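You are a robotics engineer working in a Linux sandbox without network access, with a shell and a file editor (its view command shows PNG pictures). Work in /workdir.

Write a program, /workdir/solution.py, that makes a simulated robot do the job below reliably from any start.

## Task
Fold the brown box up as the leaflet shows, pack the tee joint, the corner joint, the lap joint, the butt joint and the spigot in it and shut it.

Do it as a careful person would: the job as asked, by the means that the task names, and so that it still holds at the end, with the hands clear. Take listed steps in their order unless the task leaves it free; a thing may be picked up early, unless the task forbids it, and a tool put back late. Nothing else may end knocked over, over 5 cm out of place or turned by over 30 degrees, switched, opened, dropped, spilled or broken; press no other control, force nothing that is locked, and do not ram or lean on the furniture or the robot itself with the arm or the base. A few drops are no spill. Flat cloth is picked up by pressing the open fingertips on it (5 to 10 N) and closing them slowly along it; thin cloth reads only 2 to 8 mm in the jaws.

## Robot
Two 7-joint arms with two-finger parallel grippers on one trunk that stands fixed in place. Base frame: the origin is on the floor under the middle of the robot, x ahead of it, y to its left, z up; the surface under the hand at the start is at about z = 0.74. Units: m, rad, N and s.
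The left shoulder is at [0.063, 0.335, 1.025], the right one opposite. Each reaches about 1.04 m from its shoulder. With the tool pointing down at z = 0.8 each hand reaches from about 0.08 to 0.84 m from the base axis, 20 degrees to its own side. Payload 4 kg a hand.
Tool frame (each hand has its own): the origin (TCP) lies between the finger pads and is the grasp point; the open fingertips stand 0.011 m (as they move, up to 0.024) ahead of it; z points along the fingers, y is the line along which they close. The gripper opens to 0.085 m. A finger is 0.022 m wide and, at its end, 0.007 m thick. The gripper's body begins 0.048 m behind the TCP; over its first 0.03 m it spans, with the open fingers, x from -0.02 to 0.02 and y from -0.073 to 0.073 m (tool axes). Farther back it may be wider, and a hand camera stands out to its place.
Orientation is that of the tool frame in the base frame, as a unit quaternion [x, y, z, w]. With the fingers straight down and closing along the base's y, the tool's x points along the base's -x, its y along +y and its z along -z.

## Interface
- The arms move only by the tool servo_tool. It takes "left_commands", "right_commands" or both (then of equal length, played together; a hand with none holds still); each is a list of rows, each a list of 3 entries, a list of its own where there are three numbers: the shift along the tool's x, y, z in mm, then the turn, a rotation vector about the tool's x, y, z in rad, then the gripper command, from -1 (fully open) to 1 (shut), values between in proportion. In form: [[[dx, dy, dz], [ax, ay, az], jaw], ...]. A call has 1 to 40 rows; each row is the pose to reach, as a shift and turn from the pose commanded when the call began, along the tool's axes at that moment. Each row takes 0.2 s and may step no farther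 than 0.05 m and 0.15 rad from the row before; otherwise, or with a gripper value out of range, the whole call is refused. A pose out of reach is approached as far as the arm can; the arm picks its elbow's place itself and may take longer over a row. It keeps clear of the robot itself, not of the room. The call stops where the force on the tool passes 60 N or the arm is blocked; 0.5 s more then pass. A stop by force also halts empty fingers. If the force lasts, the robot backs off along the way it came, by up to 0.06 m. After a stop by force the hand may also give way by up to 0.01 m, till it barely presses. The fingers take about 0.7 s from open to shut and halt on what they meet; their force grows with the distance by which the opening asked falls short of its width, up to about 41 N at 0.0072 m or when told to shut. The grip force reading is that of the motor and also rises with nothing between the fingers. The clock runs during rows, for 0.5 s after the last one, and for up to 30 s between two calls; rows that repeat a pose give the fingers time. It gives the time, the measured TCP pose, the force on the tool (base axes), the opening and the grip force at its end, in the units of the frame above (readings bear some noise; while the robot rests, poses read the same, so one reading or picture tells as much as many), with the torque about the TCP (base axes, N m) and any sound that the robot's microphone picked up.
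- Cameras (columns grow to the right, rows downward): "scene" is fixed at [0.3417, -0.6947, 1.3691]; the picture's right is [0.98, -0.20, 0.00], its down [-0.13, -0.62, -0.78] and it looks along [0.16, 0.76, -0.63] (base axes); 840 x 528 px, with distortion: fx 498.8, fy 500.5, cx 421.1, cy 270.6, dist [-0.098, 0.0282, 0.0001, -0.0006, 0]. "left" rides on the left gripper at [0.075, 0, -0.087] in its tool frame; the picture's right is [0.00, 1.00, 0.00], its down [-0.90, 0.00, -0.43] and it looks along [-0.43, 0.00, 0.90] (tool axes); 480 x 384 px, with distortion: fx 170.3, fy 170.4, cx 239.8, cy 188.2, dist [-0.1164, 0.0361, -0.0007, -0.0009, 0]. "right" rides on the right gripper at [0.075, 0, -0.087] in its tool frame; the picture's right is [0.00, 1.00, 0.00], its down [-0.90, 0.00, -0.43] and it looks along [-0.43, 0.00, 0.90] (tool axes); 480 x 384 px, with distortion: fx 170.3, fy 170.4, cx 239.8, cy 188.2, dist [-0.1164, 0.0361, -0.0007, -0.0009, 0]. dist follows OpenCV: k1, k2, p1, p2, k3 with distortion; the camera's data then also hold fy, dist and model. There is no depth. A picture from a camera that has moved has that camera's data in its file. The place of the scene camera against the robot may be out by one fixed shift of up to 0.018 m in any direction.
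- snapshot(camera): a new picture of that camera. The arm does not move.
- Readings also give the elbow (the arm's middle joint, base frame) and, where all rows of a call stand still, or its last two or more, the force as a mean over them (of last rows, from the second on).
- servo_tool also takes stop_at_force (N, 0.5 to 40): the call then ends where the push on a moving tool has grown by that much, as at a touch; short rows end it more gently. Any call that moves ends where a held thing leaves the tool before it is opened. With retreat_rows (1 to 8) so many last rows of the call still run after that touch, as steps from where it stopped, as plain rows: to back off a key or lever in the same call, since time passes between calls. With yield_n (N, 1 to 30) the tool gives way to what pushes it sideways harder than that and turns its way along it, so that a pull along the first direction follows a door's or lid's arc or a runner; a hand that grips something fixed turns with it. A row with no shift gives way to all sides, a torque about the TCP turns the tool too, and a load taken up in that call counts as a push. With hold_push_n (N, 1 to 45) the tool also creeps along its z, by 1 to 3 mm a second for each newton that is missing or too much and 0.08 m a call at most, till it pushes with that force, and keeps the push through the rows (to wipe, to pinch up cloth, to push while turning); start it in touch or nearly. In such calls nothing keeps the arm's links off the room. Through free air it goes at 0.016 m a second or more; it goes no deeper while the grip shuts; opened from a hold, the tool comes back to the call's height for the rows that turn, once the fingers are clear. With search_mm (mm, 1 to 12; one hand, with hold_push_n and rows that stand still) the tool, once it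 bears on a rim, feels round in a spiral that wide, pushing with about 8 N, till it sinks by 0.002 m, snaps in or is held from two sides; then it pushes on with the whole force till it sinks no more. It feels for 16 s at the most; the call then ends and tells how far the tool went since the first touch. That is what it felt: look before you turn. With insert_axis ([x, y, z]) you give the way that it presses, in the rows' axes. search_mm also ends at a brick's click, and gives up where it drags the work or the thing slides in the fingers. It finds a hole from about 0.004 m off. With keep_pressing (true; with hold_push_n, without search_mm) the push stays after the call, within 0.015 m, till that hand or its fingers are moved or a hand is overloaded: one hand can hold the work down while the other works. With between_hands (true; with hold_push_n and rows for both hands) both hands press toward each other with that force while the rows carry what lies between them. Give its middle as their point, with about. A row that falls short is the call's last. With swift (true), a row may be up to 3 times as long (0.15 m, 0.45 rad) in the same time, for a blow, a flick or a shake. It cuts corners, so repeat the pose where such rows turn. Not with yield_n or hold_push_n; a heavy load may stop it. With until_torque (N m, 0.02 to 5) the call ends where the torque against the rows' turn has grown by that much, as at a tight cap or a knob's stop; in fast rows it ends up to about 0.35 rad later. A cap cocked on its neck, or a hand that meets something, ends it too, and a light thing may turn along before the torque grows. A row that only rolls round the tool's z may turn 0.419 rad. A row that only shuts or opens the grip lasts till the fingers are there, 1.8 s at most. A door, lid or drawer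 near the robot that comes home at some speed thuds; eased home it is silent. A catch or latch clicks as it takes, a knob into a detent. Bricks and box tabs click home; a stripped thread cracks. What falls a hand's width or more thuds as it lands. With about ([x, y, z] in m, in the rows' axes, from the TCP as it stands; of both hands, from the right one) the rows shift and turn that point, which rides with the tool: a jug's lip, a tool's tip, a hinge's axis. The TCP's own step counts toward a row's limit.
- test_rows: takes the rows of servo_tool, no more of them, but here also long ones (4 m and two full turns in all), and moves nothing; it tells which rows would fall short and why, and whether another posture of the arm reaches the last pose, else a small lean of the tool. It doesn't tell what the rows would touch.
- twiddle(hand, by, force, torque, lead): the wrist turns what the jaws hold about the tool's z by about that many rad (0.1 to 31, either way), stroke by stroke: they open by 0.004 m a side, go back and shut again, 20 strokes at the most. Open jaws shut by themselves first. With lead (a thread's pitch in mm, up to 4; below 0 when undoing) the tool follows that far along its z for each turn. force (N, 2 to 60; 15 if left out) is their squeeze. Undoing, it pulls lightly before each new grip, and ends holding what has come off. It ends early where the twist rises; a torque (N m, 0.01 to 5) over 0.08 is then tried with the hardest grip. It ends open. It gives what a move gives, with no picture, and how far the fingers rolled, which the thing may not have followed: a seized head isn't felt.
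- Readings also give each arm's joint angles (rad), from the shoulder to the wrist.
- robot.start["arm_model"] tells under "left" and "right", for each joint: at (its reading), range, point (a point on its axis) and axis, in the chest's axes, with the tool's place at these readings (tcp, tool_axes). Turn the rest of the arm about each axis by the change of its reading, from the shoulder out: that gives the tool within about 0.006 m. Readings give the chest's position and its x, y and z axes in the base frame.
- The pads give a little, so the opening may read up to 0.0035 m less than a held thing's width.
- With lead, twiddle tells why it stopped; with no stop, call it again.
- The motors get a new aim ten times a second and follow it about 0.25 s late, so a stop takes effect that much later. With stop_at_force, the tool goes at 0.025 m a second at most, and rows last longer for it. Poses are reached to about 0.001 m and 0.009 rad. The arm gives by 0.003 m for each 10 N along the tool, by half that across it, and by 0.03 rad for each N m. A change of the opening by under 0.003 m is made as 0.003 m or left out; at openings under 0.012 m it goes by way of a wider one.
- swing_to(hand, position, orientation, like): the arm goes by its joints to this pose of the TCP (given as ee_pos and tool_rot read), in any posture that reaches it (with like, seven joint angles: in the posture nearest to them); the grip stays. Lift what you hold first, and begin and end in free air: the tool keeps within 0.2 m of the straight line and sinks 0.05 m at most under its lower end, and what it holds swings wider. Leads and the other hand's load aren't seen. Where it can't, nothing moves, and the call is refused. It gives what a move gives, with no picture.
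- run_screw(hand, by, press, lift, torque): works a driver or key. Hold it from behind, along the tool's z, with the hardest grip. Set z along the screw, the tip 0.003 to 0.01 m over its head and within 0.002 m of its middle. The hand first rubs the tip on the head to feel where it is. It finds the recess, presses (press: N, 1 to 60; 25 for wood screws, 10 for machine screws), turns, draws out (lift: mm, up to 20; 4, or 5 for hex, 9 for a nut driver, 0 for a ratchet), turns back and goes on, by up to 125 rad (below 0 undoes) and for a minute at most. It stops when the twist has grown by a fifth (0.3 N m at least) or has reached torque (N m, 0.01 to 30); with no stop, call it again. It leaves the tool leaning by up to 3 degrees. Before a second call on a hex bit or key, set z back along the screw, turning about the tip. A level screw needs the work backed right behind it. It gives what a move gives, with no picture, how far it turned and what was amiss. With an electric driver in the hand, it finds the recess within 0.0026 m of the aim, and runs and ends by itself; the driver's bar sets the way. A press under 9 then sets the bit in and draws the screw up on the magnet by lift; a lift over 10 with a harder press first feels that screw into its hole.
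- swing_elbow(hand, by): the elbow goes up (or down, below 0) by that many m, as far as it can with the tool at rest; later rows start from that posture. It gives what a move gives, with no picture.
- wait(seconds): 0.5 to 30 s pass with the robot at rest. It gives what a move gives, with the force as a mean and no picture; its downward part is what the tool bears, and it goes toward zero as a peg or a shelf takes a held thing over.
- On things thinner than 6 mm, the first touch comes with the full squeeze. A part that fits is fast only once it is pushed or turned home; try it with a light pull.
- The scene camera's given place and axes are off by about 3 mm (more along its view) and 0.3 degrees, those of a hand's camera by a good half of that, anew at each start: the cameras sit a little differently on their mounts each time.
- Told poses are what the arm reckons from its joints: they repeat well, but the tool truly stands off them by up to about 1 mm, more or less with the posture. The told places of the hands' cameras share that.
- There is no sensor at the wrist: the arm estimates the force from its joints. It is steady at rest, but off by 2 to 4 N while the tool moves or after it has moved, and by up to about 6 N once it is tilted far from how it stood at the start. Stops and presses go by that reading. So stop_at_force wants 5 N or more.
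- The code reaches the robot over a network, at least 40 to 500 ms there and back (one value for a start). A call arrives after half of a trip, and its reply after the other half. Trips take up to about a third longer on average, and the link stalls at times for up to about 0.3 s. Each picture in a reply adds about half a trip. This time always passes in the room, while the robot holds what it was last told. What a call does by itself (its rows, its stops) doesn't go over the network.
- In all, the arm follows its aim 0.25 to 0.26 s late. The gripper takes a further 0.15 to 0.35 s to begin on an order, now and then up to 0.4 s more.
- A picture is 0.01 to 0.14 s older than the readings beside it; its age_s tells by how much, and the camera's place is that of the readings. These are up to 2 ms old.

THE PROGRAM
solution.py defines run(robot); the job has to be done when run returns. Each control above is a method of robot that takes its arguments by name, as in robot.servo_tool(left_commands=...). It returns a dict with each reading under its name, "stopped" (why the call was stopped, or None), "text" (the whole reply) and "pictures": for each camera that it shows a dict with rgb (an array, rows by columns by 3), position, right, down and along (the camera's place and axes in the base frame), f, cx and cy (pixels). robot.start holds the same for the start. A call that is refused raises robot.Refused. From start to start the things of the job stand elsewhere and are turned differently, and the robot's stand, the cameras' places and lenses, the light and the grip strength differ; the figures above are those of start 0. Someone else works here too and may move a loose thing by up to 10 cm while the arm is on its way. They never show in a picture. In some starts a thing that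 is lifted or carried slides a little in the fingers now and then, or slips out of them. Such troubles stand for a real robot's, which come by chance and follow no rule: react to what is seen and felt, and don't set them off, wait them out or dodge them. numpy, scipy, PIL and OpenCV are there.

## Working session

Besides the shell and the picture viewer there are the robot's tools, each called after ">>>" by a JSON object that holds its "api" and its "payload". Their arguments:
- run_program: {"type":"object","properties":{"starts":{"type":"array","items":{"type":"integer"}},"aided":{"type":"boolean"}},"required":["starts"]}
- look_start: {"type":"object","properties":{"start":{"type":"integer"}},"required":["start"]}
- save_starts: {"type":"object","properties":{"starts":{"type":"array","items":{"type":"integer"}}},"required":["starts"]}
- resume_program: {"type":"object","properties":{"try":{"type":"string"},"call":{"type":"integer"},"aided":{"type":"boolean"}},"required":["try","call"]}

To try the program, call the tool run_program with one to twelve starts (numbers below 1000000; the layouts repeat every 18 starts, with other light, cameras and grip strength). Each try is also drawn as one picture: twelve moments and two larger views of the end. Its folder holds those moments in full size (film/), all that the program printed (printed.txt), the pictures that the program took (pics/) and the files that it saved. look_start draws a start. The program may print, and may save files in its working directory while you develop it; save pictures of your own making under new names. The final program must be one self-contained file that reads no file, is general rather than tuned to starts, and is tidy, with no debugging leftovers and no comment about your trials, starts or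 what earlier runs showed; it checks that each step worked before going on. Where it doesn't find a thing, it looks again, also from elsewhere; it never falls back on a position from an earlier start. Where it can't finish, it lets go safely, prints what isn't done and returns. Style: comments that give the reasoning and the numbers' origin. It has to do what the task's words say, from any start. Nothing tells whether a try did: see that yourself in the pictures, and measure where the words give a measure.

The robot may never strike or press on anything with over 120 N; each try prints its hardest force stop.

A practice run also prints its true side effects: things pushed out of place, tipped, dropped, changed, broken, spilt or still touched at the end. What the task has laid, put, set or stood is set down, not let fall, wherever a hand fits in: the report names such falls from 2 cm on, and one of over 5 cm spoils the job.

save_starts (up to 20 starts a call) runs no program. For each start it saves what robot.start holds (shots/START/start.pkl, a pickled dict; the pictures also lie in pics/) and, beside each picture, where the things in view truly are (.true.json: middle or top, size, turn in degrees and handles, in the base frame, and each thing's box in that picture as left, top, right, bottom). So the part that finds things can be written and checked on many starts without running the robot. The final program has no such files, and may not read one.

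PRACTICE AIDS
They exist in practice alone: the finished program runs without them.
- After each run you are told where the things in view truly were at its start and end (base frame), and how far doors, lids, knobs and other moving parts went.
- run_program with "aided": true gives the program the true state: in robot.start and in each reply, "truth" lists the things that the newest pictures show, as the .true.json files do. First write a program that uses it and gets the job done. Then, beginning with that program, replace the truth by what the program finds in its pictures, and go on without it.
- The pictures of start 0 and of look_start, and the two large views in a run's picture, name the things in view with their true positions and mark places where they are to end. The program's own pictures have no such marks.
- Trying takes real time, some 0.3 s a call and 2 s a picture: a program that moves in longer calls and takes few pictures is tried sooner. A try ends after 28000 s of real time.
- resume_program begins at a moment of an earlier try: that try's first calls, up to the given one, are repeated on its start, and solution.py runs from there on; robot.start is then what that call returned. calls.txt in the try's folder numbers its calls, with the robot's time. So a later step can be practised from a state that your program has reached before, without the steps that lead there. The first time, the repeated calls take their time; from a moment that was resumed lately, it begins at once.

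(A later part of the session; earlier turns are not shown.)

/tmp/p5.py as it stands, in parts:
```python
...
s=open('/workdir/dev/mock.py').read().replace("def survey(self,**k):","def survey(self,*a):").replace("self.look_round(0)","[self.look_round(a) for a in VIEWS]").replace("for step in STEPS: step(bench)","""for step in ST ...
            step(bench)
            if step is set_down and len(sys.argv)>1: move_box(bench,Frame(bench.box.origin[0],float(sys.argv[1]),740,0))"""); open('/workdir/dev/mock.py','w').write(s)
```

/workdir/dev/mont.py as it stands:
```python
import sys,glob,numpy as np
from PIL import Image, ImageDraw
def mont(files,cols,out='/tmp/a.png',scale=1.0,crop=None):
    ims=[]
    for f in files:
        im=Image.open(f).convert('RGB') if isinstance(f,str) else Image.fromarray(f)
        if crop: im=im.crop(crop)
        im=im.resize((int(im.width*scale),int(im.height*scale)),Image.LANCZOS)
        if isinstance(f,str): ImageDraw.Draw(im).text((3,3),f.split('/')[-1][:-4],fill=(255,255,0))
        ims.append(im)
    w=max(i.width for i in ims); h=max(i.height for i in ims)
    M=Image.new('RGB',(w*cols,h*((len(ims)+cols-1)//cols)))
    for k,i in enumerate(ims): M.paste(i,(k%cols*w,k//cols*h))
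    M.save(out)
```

>>> {"api": "run_program", "payload": {"starts": [300,301,302,303,304,305,306,307,308,309]}}

```text
start 300: the program ran to its end; ended at 1006 s after 391 calls; force stops 0; side effects: none; picture: runs/090_start300/film.png
truly, at the start (base frame, m): brown box middle [0.584, -0.164, 0.741], turned 94.0 degrees; tee joint middle [0.428, 0.05, 0.75], turned -94.0 degrees; brown box inside top [0.582, -0.164, 0.743], turned 94.0 degrees; corner joint middle [0.327, 0.104, 0.75], turned -39.0 degrees; lap joint middle [0.51, 0.18, 0.748], turned -10.0 degrees; butt joint middle [0.402, -0.387, 0.747], turned 21.0 degrees; spigot middle [0.577, -0.384, 0.75], turned -65.0 degrees; brown box right side middle [0.576, -0.038, 0.741], turned to 0.0 degrees (shut 90.0, open 0.0); brown box right back ear middle [0.481, -0.044, 0.741], turned to 0.0 degrees (shut 90.0, open 0.0); brown box left back ear middle [0.496, -0.295, 0.741], turned to 0.0 degrees (shut 90.0, open 0.0); brown box right front ear middle [0.673, -0.032, 0.741], turned to -0.0 degrees (shut 90.0, open 0.0); brown box left lid wing middle [0.402, -0.29, 0.741], turned to 0.0 degrees (shut 90.0, open 0.0); brown box left side middle [0.591, -0.289, 0.741], turned to 0.0 degrees (shut 90.0, open 0.0); brown box right lid wing middle [0.387, -0.061, 0.741], turned to 0.0 degrees (shut 90.0, open 0.0); brown box left front ear middle [0.689, -0.283, 0.741], turned to -0.0 degrees (shut 90.0, open 0.0); brown box back wall middle [0.488, -0.17, 0.741], turned to -0.0 degrees (shut 90.0, open 0.0)
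truly, at the end (base frame, m): brown box right lid wing middle [0.398, -0.156, 0.769], turned to 94.4 degrees (shut 90.0, open 0.0); brown box left side middle [0.394, 0.041, 0.766], turned to 91.4 degrees (shut 90.0, open 0.0); brown box right side middle [0.394, -0.161, 0.766], turned to 91.4 degrees (shut 90.0, open 0.0); brown box lid middle [0.401, -0.06, 0.787], turned to 94.6 degrees (shut 90.0, open 0.0); brown box wall top middle [0.325, -0.06, 0.79], turned to 86.8 degrees (shut 90.0, open 0.0); brown box lid flap middle [0.333, -0.06, 0.765], turned to 83.5 degrees (shut 90.0, open 0.0); brown box inner wall middle [0.328, -0.06, 0.766], turned to 93.7 degrees (shut 90.0, open 0.0); brown box back wall middle [0.466, -0.06, 0.766], turned to 87.5 degrees (shut 90.0, open 0.0); brown box front wall middle [0.322, -0.06, 0.766], turned to 89.5 degrees (shut 90.0, open 0.0)
truly, parts that move: brown box right side turns from 90 (shut) to 0 (open) degrees: 0 at the start, 0 to 155.2 on the way, 91.4 at the end; brown box right back ear turns from 90 (shut) to 0 (open) degrees: 0 at the start, -60.5 to 172 on the way, 89.5 at the end; brown box left back ear turns from 90 (shut) to 0 (open) degrees: 0 at the start, -59 to 171.8 on the way, 89.5 at the end; brown box right front ear turns from 90 (shut) to 0 (open) degrees: -0 at the start, -60.5 to 172 on the way, 89.6 at the end; brown box left lid wing turns from 90 (shut) to 0 (open) degrees: 0 at the start, 0 to 156.2 on the way, 92.9 at the end; brown box left side turns from 90 (shut) to 0 (open) degrees: 0 at the start, 0 to 154.7 on the way, 91.4 at the end; brown box right lid wing turns from 90 (shut) to 0 (open) degrees: 0 at the start, 0 to 158.7 on the way, 94.4 at the end; brown box left front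 ear turns from 90 (shut) to 0 (open) degrees: -0 at the start, -59 to 172 on the way, 89.6 at the end
While packing the butt joint: the sample has slipped out
While packing: the butt joint is not to be seen in the box

start 301: the program ran to its end; ended at 901 s after 351 calls; force stops 0; side effects: none; picture: runs/090_start301/film.png
truly, at the start (base frame, m): brown box middle [0.368, 0.04, 0.741], turned -81.0 degrees; tee joint middle [0.369, 0.4, 0.75], turned 153.0 degrees; brown box inside top [0.37, 0.04, 0.743], turned -81.0 degrees; corner joint middle [0.481, 0.282, 0.75], turned 172.0 degrees; lap joint middle [0.326, 0.286, 0.748], turned -68.0 degrees; spigot middle [0.407, -0.243, 0.75], turned 151.0 degrees; brown box right back ear middle [0.482, -0.069, 0.741], turned to 0.0 degrees (shut 90.0, open 0.0); brown box right lid wing middle [0.573, -0.044, 0.741], turned to 0.0 degrees (shut 90.0, open 0.0); brown box right side middle [0.388, -0.084, 0.741], turned to 0.0 degrees (shut 90.0, open 0.0); brown box lid middle [0.552, 0.069, 0.741], turned to -0.0 degrees (shut 90.0, open 0.0); brown box back wall middle [0.462, 0.055, 0.741], turned to -0.0 degrees (shut 90.0, open 0.0); brown box lid flap middle [0.637, 0.083, 0.741], turned to 0.0 degrees (shut 90.0, open 0.0); brown box right front ear middle [0.292, -0.1, 0.741], turned to -0.0 degrees (shut 90.0, open 0.0); brown box left lid wing middle [0.536, 0.183, 0.741], turned to 0.0 degrees (shut 90.0, open 0.0); leaflet middle [0.816, 0.085, 0.873], turned -91.0 degrees; brown box left back ear middle [0.442, 0.179, 0.741], turned to 0.0 degrees (shut 90.0, open 0.0)
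truly, at the end (base frame, m): brown box right lid wing middle [0.397, -0.155, 0.769], turned to 93.8 degrees (shut 90.0, open 0.0); brown box left lid wing middle [0.395, 0.035, 0.769], turned to 96.1 degrees (shut 90.0, open 0.0); brown box right side middle [0.392, -0.161, 0.766], turned to 91.4 degrees (shut 90.0, open 0.0); brown box left side middle [0.39, 0.041, 0.766], turned to 91.4 degrees (shut 90.0, open 0.0); brown box lid middle [0.398, -0.06, 0.787], turned to 94.7 degrees (shut 90.0, open 0.0); brown box wall top middle [0.323, -0.06, 0.79], turned to 86.6 degrees (shut 90.0, open 0.0); brown box inner wall middle [0.326, -0.06, 0.766], turned to 93.9 degrees (shut 90.0, open 0.0); brown box back wall middle [0.464, -0.059, 0.766], turned to 87.5 degrees (shut 90.0, open 0.0); brown box front wall middle [0.319, -0.06, 0.766], turned to 89.5 degrees (shut 90.0, open 0.0); leaflet middle [0.816, 0.085, 0.873], turned -91.0 degrees
truly, parts that move: brown box right back ear turns from 90 (shut) to 0 (open) degrees: 0 at the start, -62.2 to 172 on the way, 89.5 at the end; brown box right lid wing turns from 90 (shut) to 0 (open) degrees: 0 at the start, 0 to 157.8 on the way, 93.8 at the end; brown box right side turns from 90 (shut) to 0 (open) degrees: 0 at the start, -0.1 to 155.7 on the way, 91.4 at the end; brown box lid turns from 90 (shut) to 0 (open) degrees: -0 at the start, -0.4 to 94.7 on the way, 94.7 at the end; brown box back wall turns from 90 (shut) to 0 (open) degrees: -0 at the start, -0.2 to 90.5 on the way, 87.5 at the end; brown box lid flap turns from 90 (shut) to 0 (open) degrees: 0 at the start, 0 to 113.1 on the way, 83.4 at the end; brown box right front ear turns from 90 (shut) to 0 (open) degrees: -0 at the start, -62.2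 to 172 on the way, 89.6 at the end; brown box left lid wing turns from 90 (shut) to 0 (open) degrees: 0 at the start, 0 to 161.6 on the way, 96.1 at the end
While packing: the sample is no longer where it was

start 302: the program ran to its end; ended at 754 s after 326 calls; force stops 0; side effects: none; picture: runs/090_start302/film.png
truly, at the start (base frame, m): brown box middle [0.578, -0.008, 0.741], turned -173.0 degrees; tee joint middle [0.452, 0.393, 0.75], turned 24.0 degrees; brown box inside top [0.578, -0.01, 0.743], turned -173.0 degrees; corner joint middle [0.422, 0.314, 0.75], turned -174.0 degrees; lap joint middle [0.671, 0.33, 0.748], turned 171.0 degrees; butt joint middle [0.648, -0.369, 0.747], turned 52.0 degrees; spigot middle [0.438, -0.251, 0.75], turned -126.0 degrees; brown box right back ear middle [0.465, -0.118, 0.741], turned to 0.0 degrees (shut 90.0, open 0.0); brown box right lid wing middle [0.487, -0.21, 0.741], turned to 0.0 degrees (shut 90.0, open 0.0); brown box right side middle [0.453, -0.024, 0.741], turned to 0.0 degrees (shut 90.0, open 0.0); brown box inner wall middle [0.559, 0.141, 0.741], turned to -0.0 degrees (shut 90.0, open 0.0); brown box back wall middle [0.59, -0.103, 0.741], turned to -0.0 degrees (shut 90.0, open 0.0); brown box lid middle [0.601, -0.193, 0.741], turned to 0.0 degrees (shut 90.0, open 0.0); brown box wall top middle [0.562, 0.114, 0.741], turned to -0.0 degrees (shut 90.0, open 0.0); brown box right front ear middle [0.441, 0.073, 0.741], turned to -0.0 degrees (shut 90.0, open 0.0); brown box front wall middle [0.566, 0.087, 0.741], turned to -0.0 degrees (shut 90.0, open 0.0)
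truly, at the end (base frame, m): brown box right side middle [0.419, -0.162, 0.766], turned to 91.4 degrees (shut 90.0, open 0.0); brown box left side middle [0.42, 0.039, 0.766], turned to 91.5 degrees (shut 90.0, open 0.0); brown box lid middle [0.426, -0.062, 0.786], turned to 95.2 degrees (shut 90.0, open 0.0); brown box wall top middle [0.351, -0.061, 0.79], turned to 87.4 degrees (shut 90.0, open 0.0); brown box back wall middle [0.492, -0.062, 0.766], turned to 87.6 degrees (shut 90.0, open 0.0); brown box inner wall middle [0.354, -0.061, 0.766], turned to 93.1 degrees (shut 90.0, open 0.0); brown box lid flap middle [0.358, -0.061, 0.763], turned to 82.9 degrees (shut 90.0, open 0.0); brown box front wall middle [0.347, -0.061, 0.766], turned to 89.5 degrees (shut 90.0, open 0.0)
truly, parts that move: brown box right back ear turns from 90 (shut) to 0 (open) degrees: 0 at the start, -64.5 to 172 on the way, 89.5 at the end; brown box right lid wing turns from 90 (shut) to 0 (open) degrees: 0 at the start, 0 to 157.5 on the way, 93.5 at the end; brown box right side turns from 90 (shut) to 0 (open) degrees: 0 at the start, -0.1 to 156.4 on the way, 91.4 at the end; brown box inner wall turns from 90 (shut) to 0 (open) degrees: -0 at the start, -1.1 to 135.6 on the way, 93.1 at the end; brown box back wall turns from 90 (shut) to 0 (open) degrees: -0 at the start, -0.5 to 90.5 on the way, 87.6 at the end; brown box lid turns from 90 (shut) to 0 (open) degrees: 0 at the start, -0.5 to 95.2 on the way, 95.2 at the end; brown box wall top turns from 90 (shut) to 0 (open) degrees: -0 at the start, -0.3 to 95.2 on the way, 87.4 at the end; brown box right front ear turns from 90 (shut) to 0 (open) degrees: -0 at the start, -64.5 to 172 on the way, 89.6 at the end

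start 303: the program ran to its end; ended at 970 s after 372 calls; force stops 0; side effects: none; picture: runs/090_start303/film.png
truly, at the start (base frame, m): brown box middle [0.39, -0.037, 0.741], turned -89.0 degrees; tee joint middle [0.337, 0.212, 0.75], turned -162.0 degrees; brown box inside top [0.392, -0.037, 0.743], turned -89.0 degrees; corner joint middle [0.569, 0.167, 0.75], turned 46.0 degrees; lap joint middle [0.445, 0.245, 0.748], turned -118.0 degrees; butt joint middle [0.414, -0.32, 0.747], turned -31.0 degrees; spigot middle [0.334, -0.228, 0.75], turned 131.0 degrees; brown box right back ear middle [0.487, -0.161, 0.741], turned to 0.0 degrees (shut 90.0, open 0.0); brown box right lid wing middle [0.581, -0.149, 0.741], turned to 0.0 degrees (shut 90.0, open 0.0); brown box right side middle [0.392, -0.162, 0.741], turned to 0.0 degrees (shut 90.0, open 0.0); brown box back wall middle [0.486, -0.035, 0.741], turned to -0.0 degrees (shut 90.0, open 0.0); brown box lid middle [0.576, -0.034, 0.741], turned to -0.0 degrees (shut 90.0, open 0.0); brown box left side middle [0.388, 0.089, 0.741], turned to 0.0 degrees (shut 90.0, open 0.0); brown box left back ear middle [0.484, 0.09, 0.741], turned to 0.0 degrees (shut 90.0, open 0.0); brown box lid flap middle [0.662, -0.033, 0.741], turned to 0.0 degrees (shut 90.0, open 0.0); brown box right front ear middle [0.295, -0.164, 0.741], turned to -0.0 degrees (shut 90.0, open 0.0)
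truly, at the end (base frame, m): brown box left side middle [0.39, 0.04, 0.766], turned to 91.5 degrees (shut 90.0, open 0.0); brown box right side middle [0.39, -0.162, 0.766], turned to 91.5 degrees (shut 90.0, open 0.0); brown box lid middle [0.397, -0.061, 0.787], turned to 94.9 degrees (shut 90.0, open 0.0); brown box wall top middle [0.322, -0.061, 0.79], turned to 88.0 degrees (shut 90.0, open 0.0); brown box inner wall middle [0.325, -0.061, 0.766], turned to 92.5 degrees (shut 90.0, open 0.0); brown box lid flap middle [0.329, -0.061, 0.764], turned to 83.1 degrees (shut 90.0, open 0.0); brown box back wall middle [0.463, -0.061, 0.766], turned to 87.5 degrees (shut 90.0, open 0.0); brown box front wall middle [0.318, -0.061, 0.766], turned to 89.5 degrees (shut 90.0, open 0.0)
truly, parts that move: brown box right back ear turns from 90 (shut) to 0 (open) degrees: 0 at the start, -68 to 172 on the way, 89.5 at the end; brown box right lid wing turns from 90 (shut) to 0 (open) degrees: 0 at the start, 0 to 158.2 on the way, 94.1 at the end; brown box right side turns from 90 (shut) to 0 (open) degrees: 0 at the start, -0.1 to 157.5 on the way, 91.5 at the end; brown box back wall turns from 90 (shut) to 0 (open) degrees: -0 at the start, -0.2 to 90.5 on the way, 87.5 at the end; brown box lid turns from 90 (shut) to 0 (open) degrees: -0 at the start, -0.4 to 94.9 on the way, 94.9 at the end; brown box left side turns from 90 (shut) to 0 (open) degrees: 0 at the start, -0.1 to 157.4 on the way, 91.5 at the end; brown box left back ear turns from 90 (shut) to 0 (open) degrees: 0 at the start, -67.8 to 172 on the way, 89.5 at the end; brown box lid flap turns from 90 (shut) to 0 (open) degrees: 0 at the start, 0 to 110.5 on the way, 83.1 at the end
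While packing the tee joint: the sample has slipped out
While packing: the tee joint is not to be seen in the box

start 304: the program ran to its end; ended at 914 s after 368 calls; force stops 0; side effects: none; picture: runs/090_start304/film.png
truly, at the start (base frame, m): brown box middle [0.579, -0.003, 0.741], turned 173.0 degrees; tee joint middle [0.548, 0.304, 0.75], turned -78.0 degrees; brown box inside top [0.579, -0.004, 0.743], turned 173.0 degrees; corner joint middle [0.282, 0.068, 0.75], turned -150.0 degrees; lap joint middle [0.403, 0.178, 0.748], turned 69.0 degrees; butt joint middle [0.583, -0.38, 0.747], turned -137.0 degrees; spigot middle [0.346, -0.392, 0.75], turned 131.0 degrees; brown box lid flap middle [0.545, -0.273, 0.741], turned to 0.0 degrees (shut 90.0, open 0.0); brown box right lid wing middle [0.441, -0.176, 0.741], turned to 0.0 degrees (shut 90.0, open 0.0); brown box lid middle [0.556, -0.188, 0.741], turned to 0.0 degrees (shut 90.0, open 0.0); brown box right back ear middle [0.443, -0.082, 0.741], turned to 0.0 degrees (shut 90.0, open 0.0); brown box back wall middle [0.567, -0.098, 0.741], turned to -0.0 degrees (shut 90.0, open 0.0); brown box left lid wing middle [0.67, -0.205, 0.741], turned to 0.0 degrees (shut 90.0, open 0.0); brown box right front ear middle [0.466, 0.109, 0.741], turned to -0.0 degrees (shut 90.0, open 0.0); brown box right side middle [0.454, 0.013, 0.741], turned to 0.0 degrees (shut 90.0, open 0.0); brown box left back ear middle [0.692, -0.113, 0.741], turned to 0.0 degrees (shut 90.0, open 0.0)
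truly, at the end (base frame, m): brown box left lid wing middle [0.396, 0.034, 0.768], turned to 93.9 degrees (shut 90.0, open 0.0); brown box left side middle [0.391, 0.039, 0.766], turned to 91.4 degrees (shut 90.0, open 0.0); brown box right side middle [0.391, -0.163, 0.766], turned to 91.4 degrees (shut 90.0, open 0.0); brown box lid middle [0.398, -0.062, 0.787], turned to 94.9 degrees (shut 90.0, open 0.0); brown box wall top middle [0.322, -0.062, 0.79], turned to 87.8 degrees (shut 90.0, open 0.0); brown box inner wall middle [0.326, -0.062, 0.766], turned to 92.8 degrees (shut 90.0, open 0.0); brown box lid flap middle [0.33, -0.062, 0.764], turned to 83.1 degrees (shut 90.0, open 0.0); brown box back wall middle [0.464, -0.062, 0.766], turned to 87.5 degrees (shut 90.0, open 0.0); brown box front wall middle [0.319, -0.062, 0.766], turned to 89.5 degrees (shut 90.0, open 0.0); leaflet middle [0.829, -0.206, 0.873], turned -92.0 degrees
truly, parts that move: brown box lid flap turns from 90 (shut) to 0 (open) degrees: 0 at the start, 0 to 110.3 on the way, 83.1 at the end; brown box right lid wing turns from 90 (shut) to 0 (open) degrees: 0 at the start, 0 to 158.8 on the way, 94.3 at the end; brown box lid turns from 90 (shut) to 0 (open) degrees: 0 at the start, -0.3 to 94.9 on the way, 94.9 at the end; brown box right back ear turns from 90 (shut) to 0 (open) degrees: 0 at the start, -67.6 to 172 on the way, 89.5 at the end; brown box back wall turns from 90 (shut) to 0 (open) degrees: -0 at the start, -0.1 to 90.5 on the way, 87.5 at the end; brown box left lid wing turns from 90 (shut) to 0 (open) degrees: 0 at the start, 0 to 157.9 on the way, 93.9 at the end; brown box right front ear turns from 90 (shut) to 0 (open) degrees: -0 at the start, -67.6 to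 172 on the way, 89.6 at the end; brown box right side turns from 90 (shut) to 0 (open) degrees: 0 at the start, 0 to 157.4 on the way, 91.4 at the end
While packing: the sample is no longer where it was

start 305: the program ran to its end; ended at 739 s after 310 calls; force stops 0; side effects: none; picture: runs/090_start305/film.png
truly, at the start (base frame, m): brown box middle [0.518, -0.052, 0.741], turned -76.0 degrees; tee joint middle [0.481, 0.307, 0.75], turned -178.0 degrees; brown box inside top [0.52, -0.051, 0.743], turned -76.0 degrees; corner joint middle [0.4, 0.209, 0.75], turned 152.0 degrees; lap joint middle [0.677, 0.231, 0.748], turned -16.0 degrees; butt joint middle [0.483, -0.319, 0.747], turned 116.0 degrees; spigot middle [0.672, -0.237, 0.75], turned -49.0 degrees; brown box left back ear middle [0.581, 0.093, 0.741], turned to 0.0 degrees (shut 90.0, open 0.0); brown box left side middle [0.489, 0.07, 0.741], turned to 0.0 degrees (shut 90.0, open 0.0); brown box left lid wing middle [0.675, 0.105, 0.741], turned to 0.0 degrees (shut 90.0, open 0.0); brown box left front ear middle [0.394, 0.047, 0.741], turned to -0.0 degrees (shut 90.0, open 0.0); brown box right front ear middle [0.453, -0.197, 0.741], turned to -0.0 degrees (shut 90.0, open 0.0); brown box back wall middle [0.612, -0.029, 0.741], turned to -0.0 degrees (shut 90.0, open 0.0); brown box wall top middle [0.399, -0.081, 0.741], turned to -0.0 degrees (shut 90.0, open 0.0); brown box front wall middle [0.425, -0.074, 0.741], turned to -0.0 degrees (shut 90.0, open 0.0); brown box inner wall middle [0.373, -0.087, 0.741], turned to -0.0 degrees (shut 90.0, open 0.0)
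truly, at the end (base frame, m): brown box right lid wing middle [0.424, -0.157, 0.769], turned to 93.7 degrees (shut 90.0, open 0.0); brown box left lid wing middle [0.424, 0.035, 0.769], turned to 93.3 degrees (shut 90.0, open 0.0); brown box right side middle [0.419, -0.162, 0.766], turned to 91.4 degrees (shut 90.0, open 0.0); brown box left side middle [0.42, 0.04, 0.766], turned to 91.4 degrees (shut 90.0, open 0.0); brown box lid middle [0.426, -0.061, 0.787], turned to 94.7 degrees (shut 90.0, open 0.0); brown box wall top middle [0.351, -0.061, 0.79], turned to 87.9 degrees (shut 90.0, open 0.0); brown box lid flap middle [0.359, -0.061, 0.765], turned to 83.4 degrees (shut 90.0, open 0.0); brown box back wall middle [0.492, -0.062, 0.766], turned to 87.5 degrees (shut 90.0, open 0.0); brown box inner wall middle [0.354, -0.061, 0.766], turned to 92.6 degrees (shut 90.0, open 0.0); brown box front wall middle [0.348, -0.061, 0.766], turned to 89.5 degrees (shut 90.0, open 0.0)
truly, parts that move: brown box left back ear turns from 90 (shut) to 0 (open) degrees: 0 at the start, -60.8 to 172 on the way, 89.5 at the end; brown box left side turns from 90 (shut) to 0 (open) degrees: 0 at the start, 0 to 155.3 on the way, 91.4 at the end; brown box left lid wing turns from 90 (shut) to 0 (open) degrees: 0 at the start, 0 to 157.2 on the way, 93.3 at the end; brown box left front ear turns from 90 (shut) to 0 (open) degrees: -0 at the start, -60.9 to 172 on the way, 89.6 at the end; brown box right front ear turns from 90 (shut) to 0 (open) degrees: -0 at the start, -64.2 to 172 on the way, 89.6 at the end; brown box back wall turns from 90 (shut) to 0 (open) degrees: -0 at the start, -0.1 to 90.5 on the way, 87.5 at the end; brown box wall top turns from 90 (shut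) to 0 (open) degrees: -0 at the start, -0.3 to 95.2 on the way, 87.9 at the end; brown box front wall turns from 90 (shut) to 0 (open) degrees: -0 at the start, -0.4 to 90.7 on the way, 89.5 at the end

start 306: the program ran to its end; ended at 804 s after 317 calls; force stops 0; side effects: none; picture: runs/090_start306/film.png
truly, at the start (base frame, m): brown box middle [0.466, 0.001, 0.741], turned -76.0 degrees; tee joint middle [0.466, 0.426, 0.75], turned 27.0 degrees; brown box inside top [0.468, 0.001, 0.743], turned -76.0 degrees; corner joint middle [0.557, 0.215, 0.75], turned -56.0 degrees; lap joint middle [0.472, 0.324, 0.748], turned 4.0 degrees; butt joint middle [0.445, -0.354, 0.747], turned -83.0 degrees; spigot middle [0.453, -0.209, 0.75], turned -157.0 degrees; brown box right side middle [0.497, -0.121, 0.741], turned to 0.0 degrees (shut 90.0, open 0.0); brown box right back ear middle [0.589, -0.097, 0.741], turned to 0.0 degrees (shut 90.0, open 0.0); brown box right front ear middle [0.402, -0.145, 0.741], turned to -0.0 degrees (shut 90.0, open 0.0); brown box back wall middle [0.559, 0.024, 0.741], turned to -0.0 degrees (shut 90.0, open 0.0); brown box right lid wing middle [0.678, -0.064, 0.741], turned to 0.0 degrees (shut 90.0, open 0.0); brown box left back ear middle [0.527, 0.146, 0.741], turned to 0.0 degrees (shut 90.0, open 0.0); brown box left side middle [0.435, 0.123, 0.741], turned to 0.0 degrees (shut 90.0, open 0.0); brown box front wall middle [0.373, -0.023, 0.741], turned to -0.0 degrees (shut 90.0, open 0.0); brown box lid middle [0.647, 0.046, 0.741], turned to -0.0 degrees (shut 90.0, open 0.0)
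truly, at the end (base frame, m): brown box right lid wing middle [0.399, -0.156, 0.769], turned to 96.6 degrees (shut 90.0, open 0.0); brown box left lid wing middle [0.396, 0.034, 0.769], turned to 95.4 degrees (shut 90.0, open 0.0); brown box right side middle [0.394, -0.162, 0.766], turned to 91.4 degrees (shut 90.0, open 0.0); brown box left side middle [0.391, 0.04, 0.766], turned to 91.4 degrees (shut 90.0, open 0.0); brown box lid middle [0.4, -0.061, 0.787], turned to 94.7 degrees (shut 90.0, open 0.0); brown box wall top middle [0.324, -0.062, 0.79], turned to 87.5 degrees (shut 90.0, open 0.0); brown box lid flap middle [0.332, -0.062, 0.765], turned to 83.4 degrees (shut 90.0, open 0.0); brown box inner wall middle [0.328, -0.062, 0.766], turned to 93.0 degrees (shut 90.0, open 0.0); brown box back wall middle [0.465, -0.06, 0.766], turned to 87.5 degrees (shut 90.0, open 0.0); brown box front wall middle [0.321, -0.062, 0.766], turned to 89.5 degrees (shut 90.0, open 0.0)
truly, parts that move: brown box right side turns from 90 (shut) to 0 (open) degrees: 0 at the start, -0.1 to 157.5 on the way, 91.4 at the end; brown box right back ear turns from 90 (shut) to 0 (open) degrees: 0 at the start, -68 to 171.7 on the way, 89.5 at the end; brown box right front ear turns from 90 (shut) to 0 (open) degrees: -0 at the start, -68.1 to 172 on the way, 89.6 at the end; brown box back wall turns from 90 (shut) to 0 (open) degrees: -0 at the start, -0.4 to 90.6 on the way, 87.5 at the end; brown box right lid wing turns from 90 (shut) to 0 (open) degrees: 0 at the start, 0 to 162.3 on the way, 96.6 at the end; brown box left back ear turns from 90 (shut) to 0 (open) degrees: 0 at the start, -63.4 to 172 on the way, 89.5 at the end; brown box left side turns from 90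 (shut) to 0 (open) degrees: 0 at the start, 0 to 156.1 on the way, 91.4 at the end; brown box front wall turns from 90 (shut) to 0 (open) degrees: -0 at the start, -0.3 to 90.7 on the way, 89.5 at the end

start 307: the program ran to its end; ended at 988 s after 436 calls; force stops 1, the hardest at 74 N; side effects: none; picture: runs/090_start307/film.png
truly, at the start (base frame, m): brown box middle [0.611, 0.029, 0.741], turned 55.0 degrees; tee joint middle [0.508, 0.435, 0.75], turned 61.0 degrees; brown box inside top [0.61, 0.03, 0.743], turned 55.0 degrees; corner joint middle [0.698, 0.216, 0.75], turned 87.0 degrees; lap joint middle [0.495, 0.316, 0.748], turned 30.0 degrees; butt joint middle [0.415, -0.203, 0.747], turned 18.0 degrees; spigot middle [0.483, -0.177, 0.75], turned -3.0 degrees; brown box right lid wing middle [0.521, 0.231, 0.741], turned to 0.0 degrees (shut 90.0, open 0.0); brown box right back ear middle [0.604, 0.186, 0.741], turned to 0.0 degrees (shut 90.0, open 0.0); brown box lid middle [0.458, 0.135, 0.741], turned to 0.0 degrees (shut 90.0, open 0.0); brown box right side middle [0.683, 0.132, 0.741], turned to 0.0 degrees (shut 90.0, open 0.0); brown box back wall middle [0.532, 0.083, 0.741], turned to -0.0 degrees (shut 90.0, open 0.0); brown box lid flap middle [0.387, 0.184, 0.741], turned to 0.0 degrees (shut 90.0, open 0.0); brown box left back ear middle [0.462, -0.02, 0.741], turned to 0.0 degrees (shut 90.0, open 0.0); brown box left side middle [0.54, -0.074, 0.741], turned to 0.0 degrees (shut 90.0, open 0.0); brown box right front ear middle [0.763, 0.077, 0.741], turned to -0.0 degrees (shut 90.0, open 0.0)
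truly, at the end (base frame, m): brown box right lid wing middle [0.423, -0.157, 0.769], turned to 92.4 degrees (shut 90.0, open 0.0); brown box right side middle [0.418, -0.162, 0.766], turned to 91.4 degrees (shut 90.0, open 0.0); brown box left side middle [0.421, 0.04, 0.766], turned to 91.4 degrees (shut 90.0, open 0.0); brown box lid middle [0.426, -0.061, 0.787], turned to 94.8 degrees (shut 90.0, open 0.0); brown box wall top middle [0.351, -0.06, 0.79], turned to 86.9 degrees (shut 90.0, open 0.0); brown box inner wall middle [0.354, -0.06, 0.766], turned to 93.6 degrees (shut 90.0, open 0.0); brown box back wall middle [0.492, -0.062, 0.766], turned to 87.5 degrees (shut 90.0, open 0.0); brown box lid flap middle [0.359, -0.06, 0.764], turned to 83.3 degrees (shut 90.0, open 0.0); brown box front wall middle [0.348, -0.06, 0.766], turned to 89.5 degrees (shut 90.0, open 0.0)
truly, parts that move: brown box right lid wing turns from 90 (shut) to 0 (open) degrees: 0 at the start, 0 to 155.7 on the way, 92.4 at the end; brown box right back ear turns from 90 (shut) to 0 (open) degrees: 0 at the start, -57.3 to 172 on the way, 89.5 at the end; brown box lid turns from 90 (shut) to 0 (open) degrees: 0 at the start, -0.3 to 94.8 on the way, 94.8 at the end; brown box right side turns from 90 (shut) to 0 (open) degrees: 0 at the start, 0 to 154.2 on the way, 91.4 at the end; brown box back wall turns from 90 (shut) to 0 (open) degrees: -0 at the start, -0.1 to 90.5 on the way, 87.5 at the end; brown box lid flap turns from 90 (shut) to 0 (open) degrees: 0 at the start, 0 to 111 on the way, 83.3 at the end; brown box left back ear turns from 90 (shut) to 0 (open) degrees: 0 at the start, -68.6 to 170.6 on the way, 89.5 at the end; brown box left side turns from 90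 (shut) to 0 (open) degrees: 0 at the start, 0 to 157.7 on the way, 91.4 at the end
While folding the left ears: stopped in row 7 (left hand): the force on the tool passed its limit at 74 N (the readings are from after the stop); the commanded pose is now the measured one
While packing the tee joint: the sample has slipped out
While packing: the tee joint is not to be seen in the box

start 308: the program ran to its end; ended at 804 s after 342 calls; force stops 0; side effects: none; picture: runs/090_start308/film.png
truly, at the start (base frame, m): brown box middle [0.386, 0.041, 0.741], turned -94.0 degrees; tee joint middle [0.656, 0.288, 0.75], turned -60.0 degrees; brown box inside top [0.387, 0.041, 0.743], turned -94.0 degrees; corner joint middle [0.447, 0.286, 0.75], turned -15.0 degrees; lap joint middle [0.371, 0.241, 0.748], turned 162.0 degrees; butt joint middle [0.419, -0.331, 0.747], turned -32.0 degrees; spigot middle [0.338, -0.24, 0.75], turned 102.0 degrees; brown box right back ear middle [0.471, -0.091, 0.741], turned to 0.0 degrees (shut 90.0, open 0.0); brown box right side middle [0.376, -0.084, 0.741], turned to 0.0 degrees (shut 90.0, open 0.0); brown box right lid wing middle [0.566, -0.088, 0.741], turned to 0.0 degrees (shut 90.0, open 0.0); brown box back wall middle [0.481, 0.034, 0.741], turned to -0.0 degrees (shut 90.0, open 0.0); brown box right front ear middle [0.279, -0.076, 0.741], turned to -0.0 degrees (shut 90.0, open 0.0); brown box lid middle [0.572, 0.027, 0.741], turned to -0.0 degrees (shut 90.0, open 0.0); brown box left side middle [0.395, 0.167, 0.741], turned to 0.0 degrees (shut 90.0, open 0.0); brown box left back ear middle [0.49, 0.159, 0.741], turned to 0.0 degrees (shut 90.0, open 0.0); brown box front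 wall middle [0.29, 0.049, 0.741], turned to -0.0 degrees (shut 90.0, open 0.0)
truly, at the end (base frame, m): brown box right lid wing middle [0.4, -0.157, 0.768], turned to 96.1 degrees (shut 90.0, open 0.0); brown box right side middle [0.396, -0.163, 0.766], turned to 91.4 degrees (shut 90.0, open 0.0); brown box left side middle [0.394, 0.039, 0.766], turned to 91.4 degrees (shut 90.0, open 0.0); brown box lid middle [0.402, -0.062, 0.786], turned to 95.0 degrees (shut 90.0, open 0.0); brown box wall top middle [0.326, -0.062, 0.79], turned to 87.1 degrees (shut 90.0, open 0.0); brown box inner wall middle [0.33, -0.062, 0.766], turned to 93.4 degrees (shut 90.0, open 0.0); brown box lid flap middle [0.334, -0.062, 0.764], turned to 83.0 degrees (shut 90.0, open 0.0); brown box back wall middle [0.467, -0.061, 0.766], turned to 87.6 degrees (shut 90.0, open 0.0); brown box front wall middle [0.323, -0.062, 0.766], turned to 89.5 degrees (shut 90.0, open 0.0)
truly, parts that move: brown box right back ear turns from 90 (shut) to 0 (open) degrees: 0 at the start, -66 to 172 on the way, 89.5 at the end; brown box right side turns from 90 (shut) to 0 (open) degrees: 0 at the start, -0.1 to 156.9 on the way, 91.4 at the end; brown box right lid wing turns from 90 (shut) to 0 (open) degrees: 0 at the start, 0 to 161.8 on the way, 96.1 at the end; brown box back wall turns from 90 (shut) to 0 (open) degrees: -0 at the start, -0.1 to 90.5 on the way, 87.6 at the end; brown box right front ear turns from 90 (shut) to 0 (open) degrees: -0 at the start, -66 to 171.8 on the way, 89.6 at the end; brown box lid turns from 90 (shut) to 0 (open) degrees: -0 at the start, -0.4 to 95 on the way, 95 at the end; brown box left side turns from 90 (shut) to 0 (open) degrees: 0 at the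 start, 0 to 156.2 on the way, 91.4 at the end; brown box left back ear turns from 90 (shut) to 0 (open) degrees: 0 at the start, -63.8 to 172 on the way, 89.5 at the end
While packing: the spigot is not to be seen

start 309: the program ran to its end; ended at 766 s after 331 calls; force stops 0; side effects: none; picture: runs/090_start309/film.png
truly, at the start (base frame, m): brown box middle [0.551, -0.068, 0.741], turned -139.0 degrees; tee joint middle [0.514, 0.185, 0.75], turned -69.0 degrees; brown box inside top [0.552, -0.07, 0.743], turned -139.0 degrees; corner joint middle [0.562, 0.365, 0.75], turned 178.0 degrees; lap joint middle [0.64, 0.183, 0.748], turned -103.0 degrees; butt joint middle [0.491, -0.397, 0.747], turned 158.0 degrees; spigot middle [0.46, -0.313, 0.75], turned 127.0 degrees; brown box right back ear middle [0.518, -0.222, 0.741], turned to 0.0 degrees (shut 90.0, open 0.0); brown box right lid wing middle [0.587, -0.287, 0.741], turned to 0.0 degrees (shut 90.0, open 0.0); brown box inner wall middle [0.453, 0.045, 0.741], turned to -0.0 degrees (shut 90.0, open 0.0); brown box right side middle [0.456, -0.15, 0.741], turned to 0.0 degrees (shut 90.0, open 0.0); brown box wall top middle [0.471, 0.025, 0.741], turned to -0.0 degrees (shut 90.0, open 0.0); brown box front wall middle [0.489, 0.004, 0.741], turned to -0.0 degrees (shut 90.0, open 0.0); brown box left front ear middle [0.583, 0.087, 0.741], turned to -0.0 degrees (shut 90.0, open 0.0); brown box back wall middle [0.614, -0.141, 0.741], turned to -0.0 degrees (shut 90.0, open 0.0); brown box right front ear middle [0.393, -0.076, 0.741], turned to -0.0 degrees (shut 90.0, open 0.0)
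truly, at the end (base frame, m): brown box right lid wing middle [0.473, -0.16, 0.768], turned to 94.3 degrees (shut 90.0, open 0.0); brown box left lid wing middle [0.476, 0.031, 0.768], turned to 93.7 degrees (shut 90.0, open 0.0); brown box right side middle [0.468, -0.166, 0.766], turned to 91.4 degrees (shut 90.0, open 0.0); brown box left side middle [0.471, 0.036, 0.766], turned to 91.4 degrees (shut 90.0, open 0.0); brown box lid middle [0.477, -0.065, 0.786], turned to 95.0 degrees (shut 90.0, open 0.0); brown box wall top middle [0.401, -0.064, 0.79], turned to 85.5 degrees (shut 90.0, open 0.0); brown box back wall middle [0.542, -0.066, 0.766], turned to 87.6 degrees (shut 90.0, open 0.0); brown box inner wall middle [0.404, -0.064, 0.766], turned to 95.0 degrees (shut 90.0, open 0.0); brown box front wall middle [0.398, -0.064, 0.766], turned to 89.5 degrees (shut 90.0, open 0.0)
truly, parts that move: brown box right back ear turns from 90 (shut) to 0 (open) degrees: 0 at the start, -62.6 to 171.4 on the way, 89.5 at the end; brown box right lid wing turns from 90 (shut) to 0 (open) degrees: 0 at the start, 0 to 158.9 on the way, 94.3 at the end; brown box inner wall turns from 90 (shut) to 0 (open) degrees: -0 at the start, -0.8 to 132.1 on the way, 95 at the end; brown box right side turns from 90 (shut) to 0 (open) degrees: 0 at the start, -0.1 to 155.8 on the way, 91.4 at the end; brown box wall top turns from 90 (shut) to 0 (open) degrees: -0 at the start, -0.1 to 95.3 on the way, 85.5 at the end; brown box front wall turns from 90 (shut) to 0 (open) degrees: -0 at the start, -0.4 to 90.8 on the way, 89.5 at the end; brown box left front ear turns from 90 (shut) to 0 (open) degrees: -0 at the start, -57.6 to 172 on the way, 89.6 at the end; brown box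 back wall turns from 90 (shut) to 0 (open) degrees: -0 at the start, -0.3 to 90.5 on the way, 87.6 at the end
```

```bash
cd /workdir; cat > dev/packed.py <<'EOF'
import sys,glob
exec(open('/workdir/dev/mont.py').read())
ims=[]
for d in sorted(glob.glob('/workdir/runs/%s_*'%sys.argv[1])):
    f=sorted(glob.glob(d+'/pics/*.png'),key=lambda p:int(p.split('/')[-1].split('_')[0]))
    for k,crop in ((-7,(70,0,410,230)),(-2,(70,20,410,250))):
        im=Image.open(f[k]).convert('RGB').crop(crop); ImageDraw.Draw(im).text((3,3),d.split('start')[-1],fill=(255,255,0)); ims.append(np.array(im))
mont(ims,4)
EOF
python3 dev/packed.py 090; ls runs/090_start307/pics | wc -l
```

```text
218
```

View /tmp/a.png

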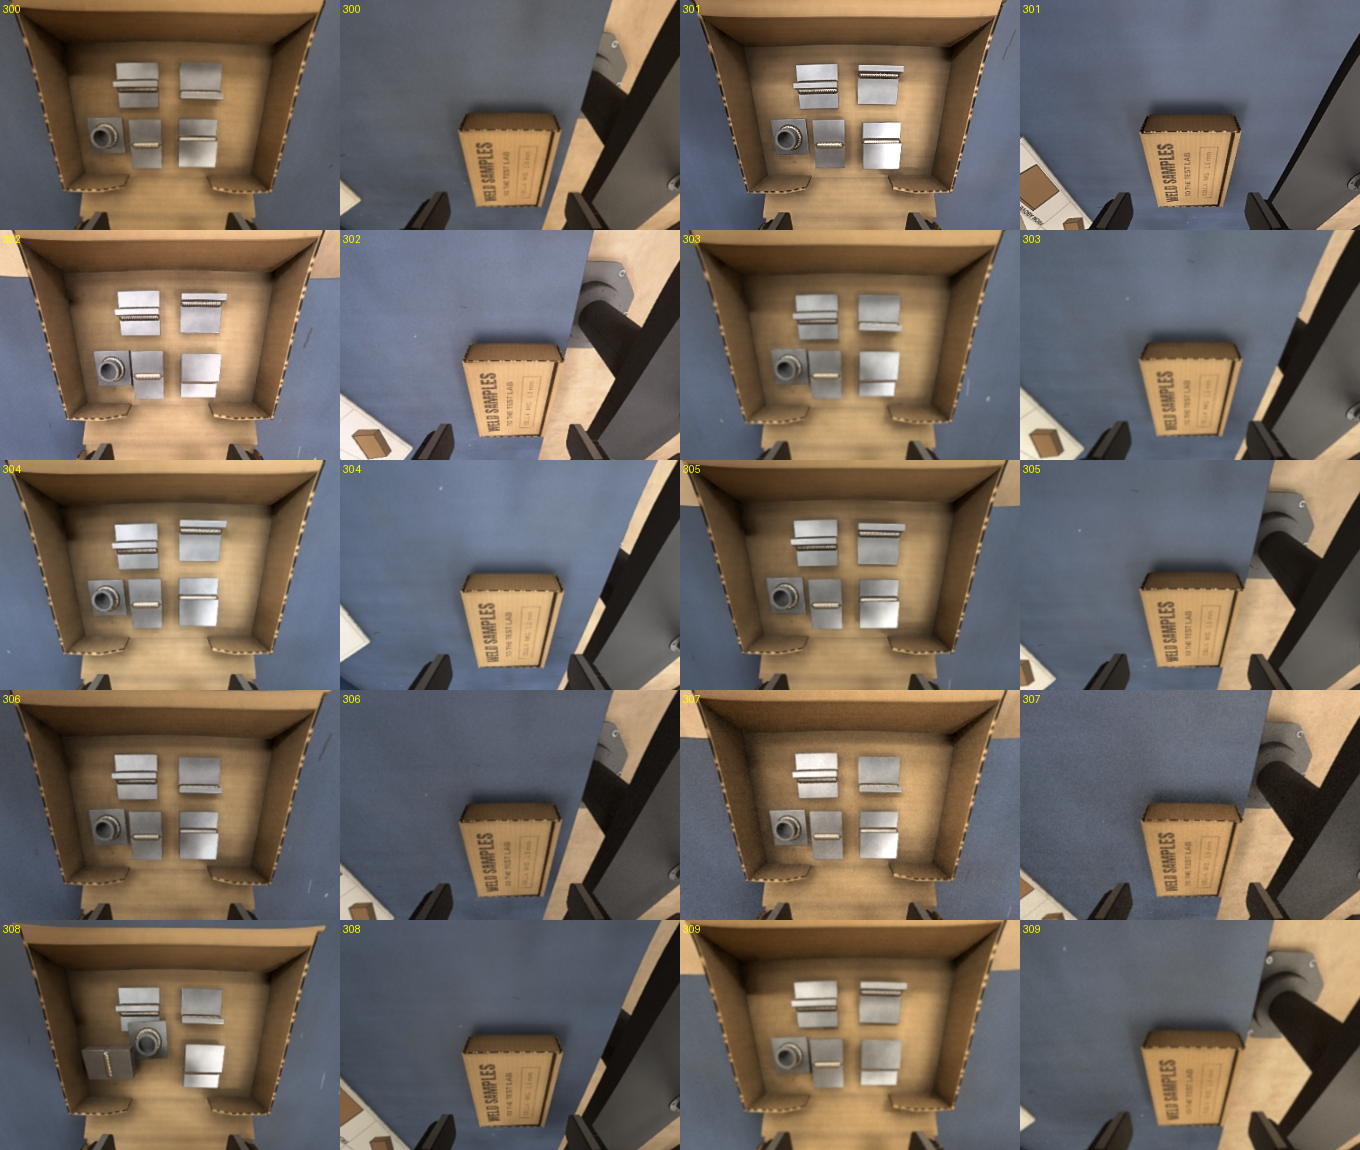

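```bash
cd /workdir/runs/090_start308; ls pics | grep png | tr '\n' ' ' | cut -c600-; grep -n "" calls.txt | sed -n 215,250p | cut -c1-60 | tr '\n' ';'
```

```text
left.png 250_right.png 251_left.png 253_right.png 254_left.png 256_right.png 257_left.png 259_right.png 260_left.png 263_left.png 266_left.png 270_right.png 273_left.png 275_left.png 287_left.png 289_left.png 301_left.png 303_left.png 315_left.png 317_right.png 328_right.png 333_right.png 334_left.png 336_right.png 337_left.png 339_right.png 340_left.png 342_right.png 343_left.png 346_right.png 349_right.png 360_right.png 363_right.png 364_left.png 383_right.png 384_left.png 389_right.png 390_left.png 
215:215 509.2 s servo_tool;216:216 509.3 s snapshot;217:217 509.6 s snapshot;218:218 513.1 s servo_tool;219:219 513.3 s snapshot;220:220 513.5 s snapshot;221:221 521.8 s servo_tool;222:222 523.0 s wait;223:223 523.1 s snapshot;224:224 526.1 s servo_tool;225:225 527.2 s wait;226:226 527.4 s snapshot;227:227 534.0 s servo_tool;228:228 535.1 s wait;229:229 535.3 s snapshot;230:230 541.9 s servo_tool;231:231 543.1 s wait;232:232 543.2 s snapshot;233:233 546.8 s servo_tool;234:234 547.0 s snapshot;235:235 549.0 s servo_tool;236:236 550.5 s servo_tool;237:237 552.7 s servo_tool;238:238 556.0 s servo_tool;239:239 558.1 s servo_tool;240:240 560.4 s servo_tool;241:241 562.4 s servo_tool;242:242 565.0 s servo_tool;243:243 567.5 s servo_tool;244:244 568.6 s wait;245:245 568.8 s snapshot;246:246 572.8 s servo_tool;247:247 572.9 s snapshot;248:248 574.9 s servo_tool;249:249 576.5 s servo_tool;250:250 578.6 s servo_tool;
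```

```bash
cd /workdir/runs/090_start307; ls pics | grep png | tr '\n' ' ' | cut -c1-900; echo; sed -n 95,150p calls.txt | cut -c1-80 | tr '\n' ';'; ls film
```

```text
000_left.png 000_right.png 000_scene.png 006_right.png 007_left.png 010_right.png 011_left.png 013_right.png 014_left.png 017_right.png 018_left.png 026_right.png 028_right.png 039_right.png 042_right.png 054_left.png 056_left.png 068_left.png 070_left.png 082_right.png 083_left.png 092_right.png 093_left.png 103_right.png 104_left.png 113_right.png 114_left.png 126_right.png 127_left.png 139_right.png 140_left.png 152_right.png 153_left.png 156_right.png 157_left.png 159_right.png 160_left.png 163_right.png 164_left.png 166_right.png 167_left.png 179_right.png 180_left.png 192_right.png 193_left.png 199_right.png 200_left.png 216_right.png 217_left.png 250_right.png 251_left.png 259_right.png 260_left.png 270_right.png 271_left.png 280_right.png 281_left.png 293_right.png 294_left.png 306_right.png 307_left.png 316_right.png 317_left.png 319_right.png 320_left.png 322_right.png 323_left

95 209.7 s wait;96 212.2 s servo_tool;97 216.7 s servo_tool;98 217.8 s wait;99 217.9 s snapshot;100 218.0 s snapshot;101 221.7 s servo_tool;102 224.1 s servo_tool;103 227.1 s servo_tool;104 228.8 s servo_tool;105 233.0 s servo_tool;106 245.6 s wait;107 247.5 s servo_tool;108 251.3 s servo_tool;109 252.3 s wait;110 252.4 s snapshot;111 252.5 s snapshot;112 254.6 s servo_tool;113 256.2 s servo_tool;114 258.1 s servo_tool;115 261.3 s servo_tool;116 262.6 s servo_tool;117 264.7 s servo_tool;118 268.7 s servo_tool;119 272.3 s servo_tool;120 273.9 s servo_tool;121 274.9 s wait;122 275.0 s snapshot;123 275.1 s snapshot;124 283.8 s servo_tool;125 283.9 s snapshot;126 284.0 s snapshot;127 287.4 s servo_tool;128 287.5 s snapshot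;129 287.6 s snapshot;130 291.0 s servo_tool;131 291.1 s snapshot;132 291.2 s snapshot;133 294.6 s servo_tool;134 294.7 s snapshot;135 294.9 s snapshot;136 298.9 s servo_tool;137 300.5 s servo_tool;138 302.9 s servo_tool;139 306.0 s servo_tool;140 307.9 s servo_tool;141 309.9 s servo_tool;142 313.1 s servo_tool;143 314.3 s servo_tool;144 316.7 s servo_tool;145 317.8 s wait;146 317.9 s snapshot;147 318.0 s snapshot;148 321.3 s servo_tool;149 322.9 s servo_tool;150 324.9 s servo_tool;00_0s.png
01_40s.png
02_78s.png
03_101s.png
04_152s.png
05_222s.png
06_325s.png
07_453s.png
08_633s.png
09_748s.png
10_878s.png
11_988s.png
```

```bash
cd /workdir/runs/; python3 -c "
exec(open('/workdir/dev/mont.py').read())
a='090_start308/pics/%s.png'; b='090_start307/pics/%s.png'
mont([a%x for x in ('260_left','270_right','317_right','346_right')]+[b%x for x in ('139_right','140_left','152_right','153_left','179_right','180_left')],3,scale=1.0)"
```

```text
(no output)
```

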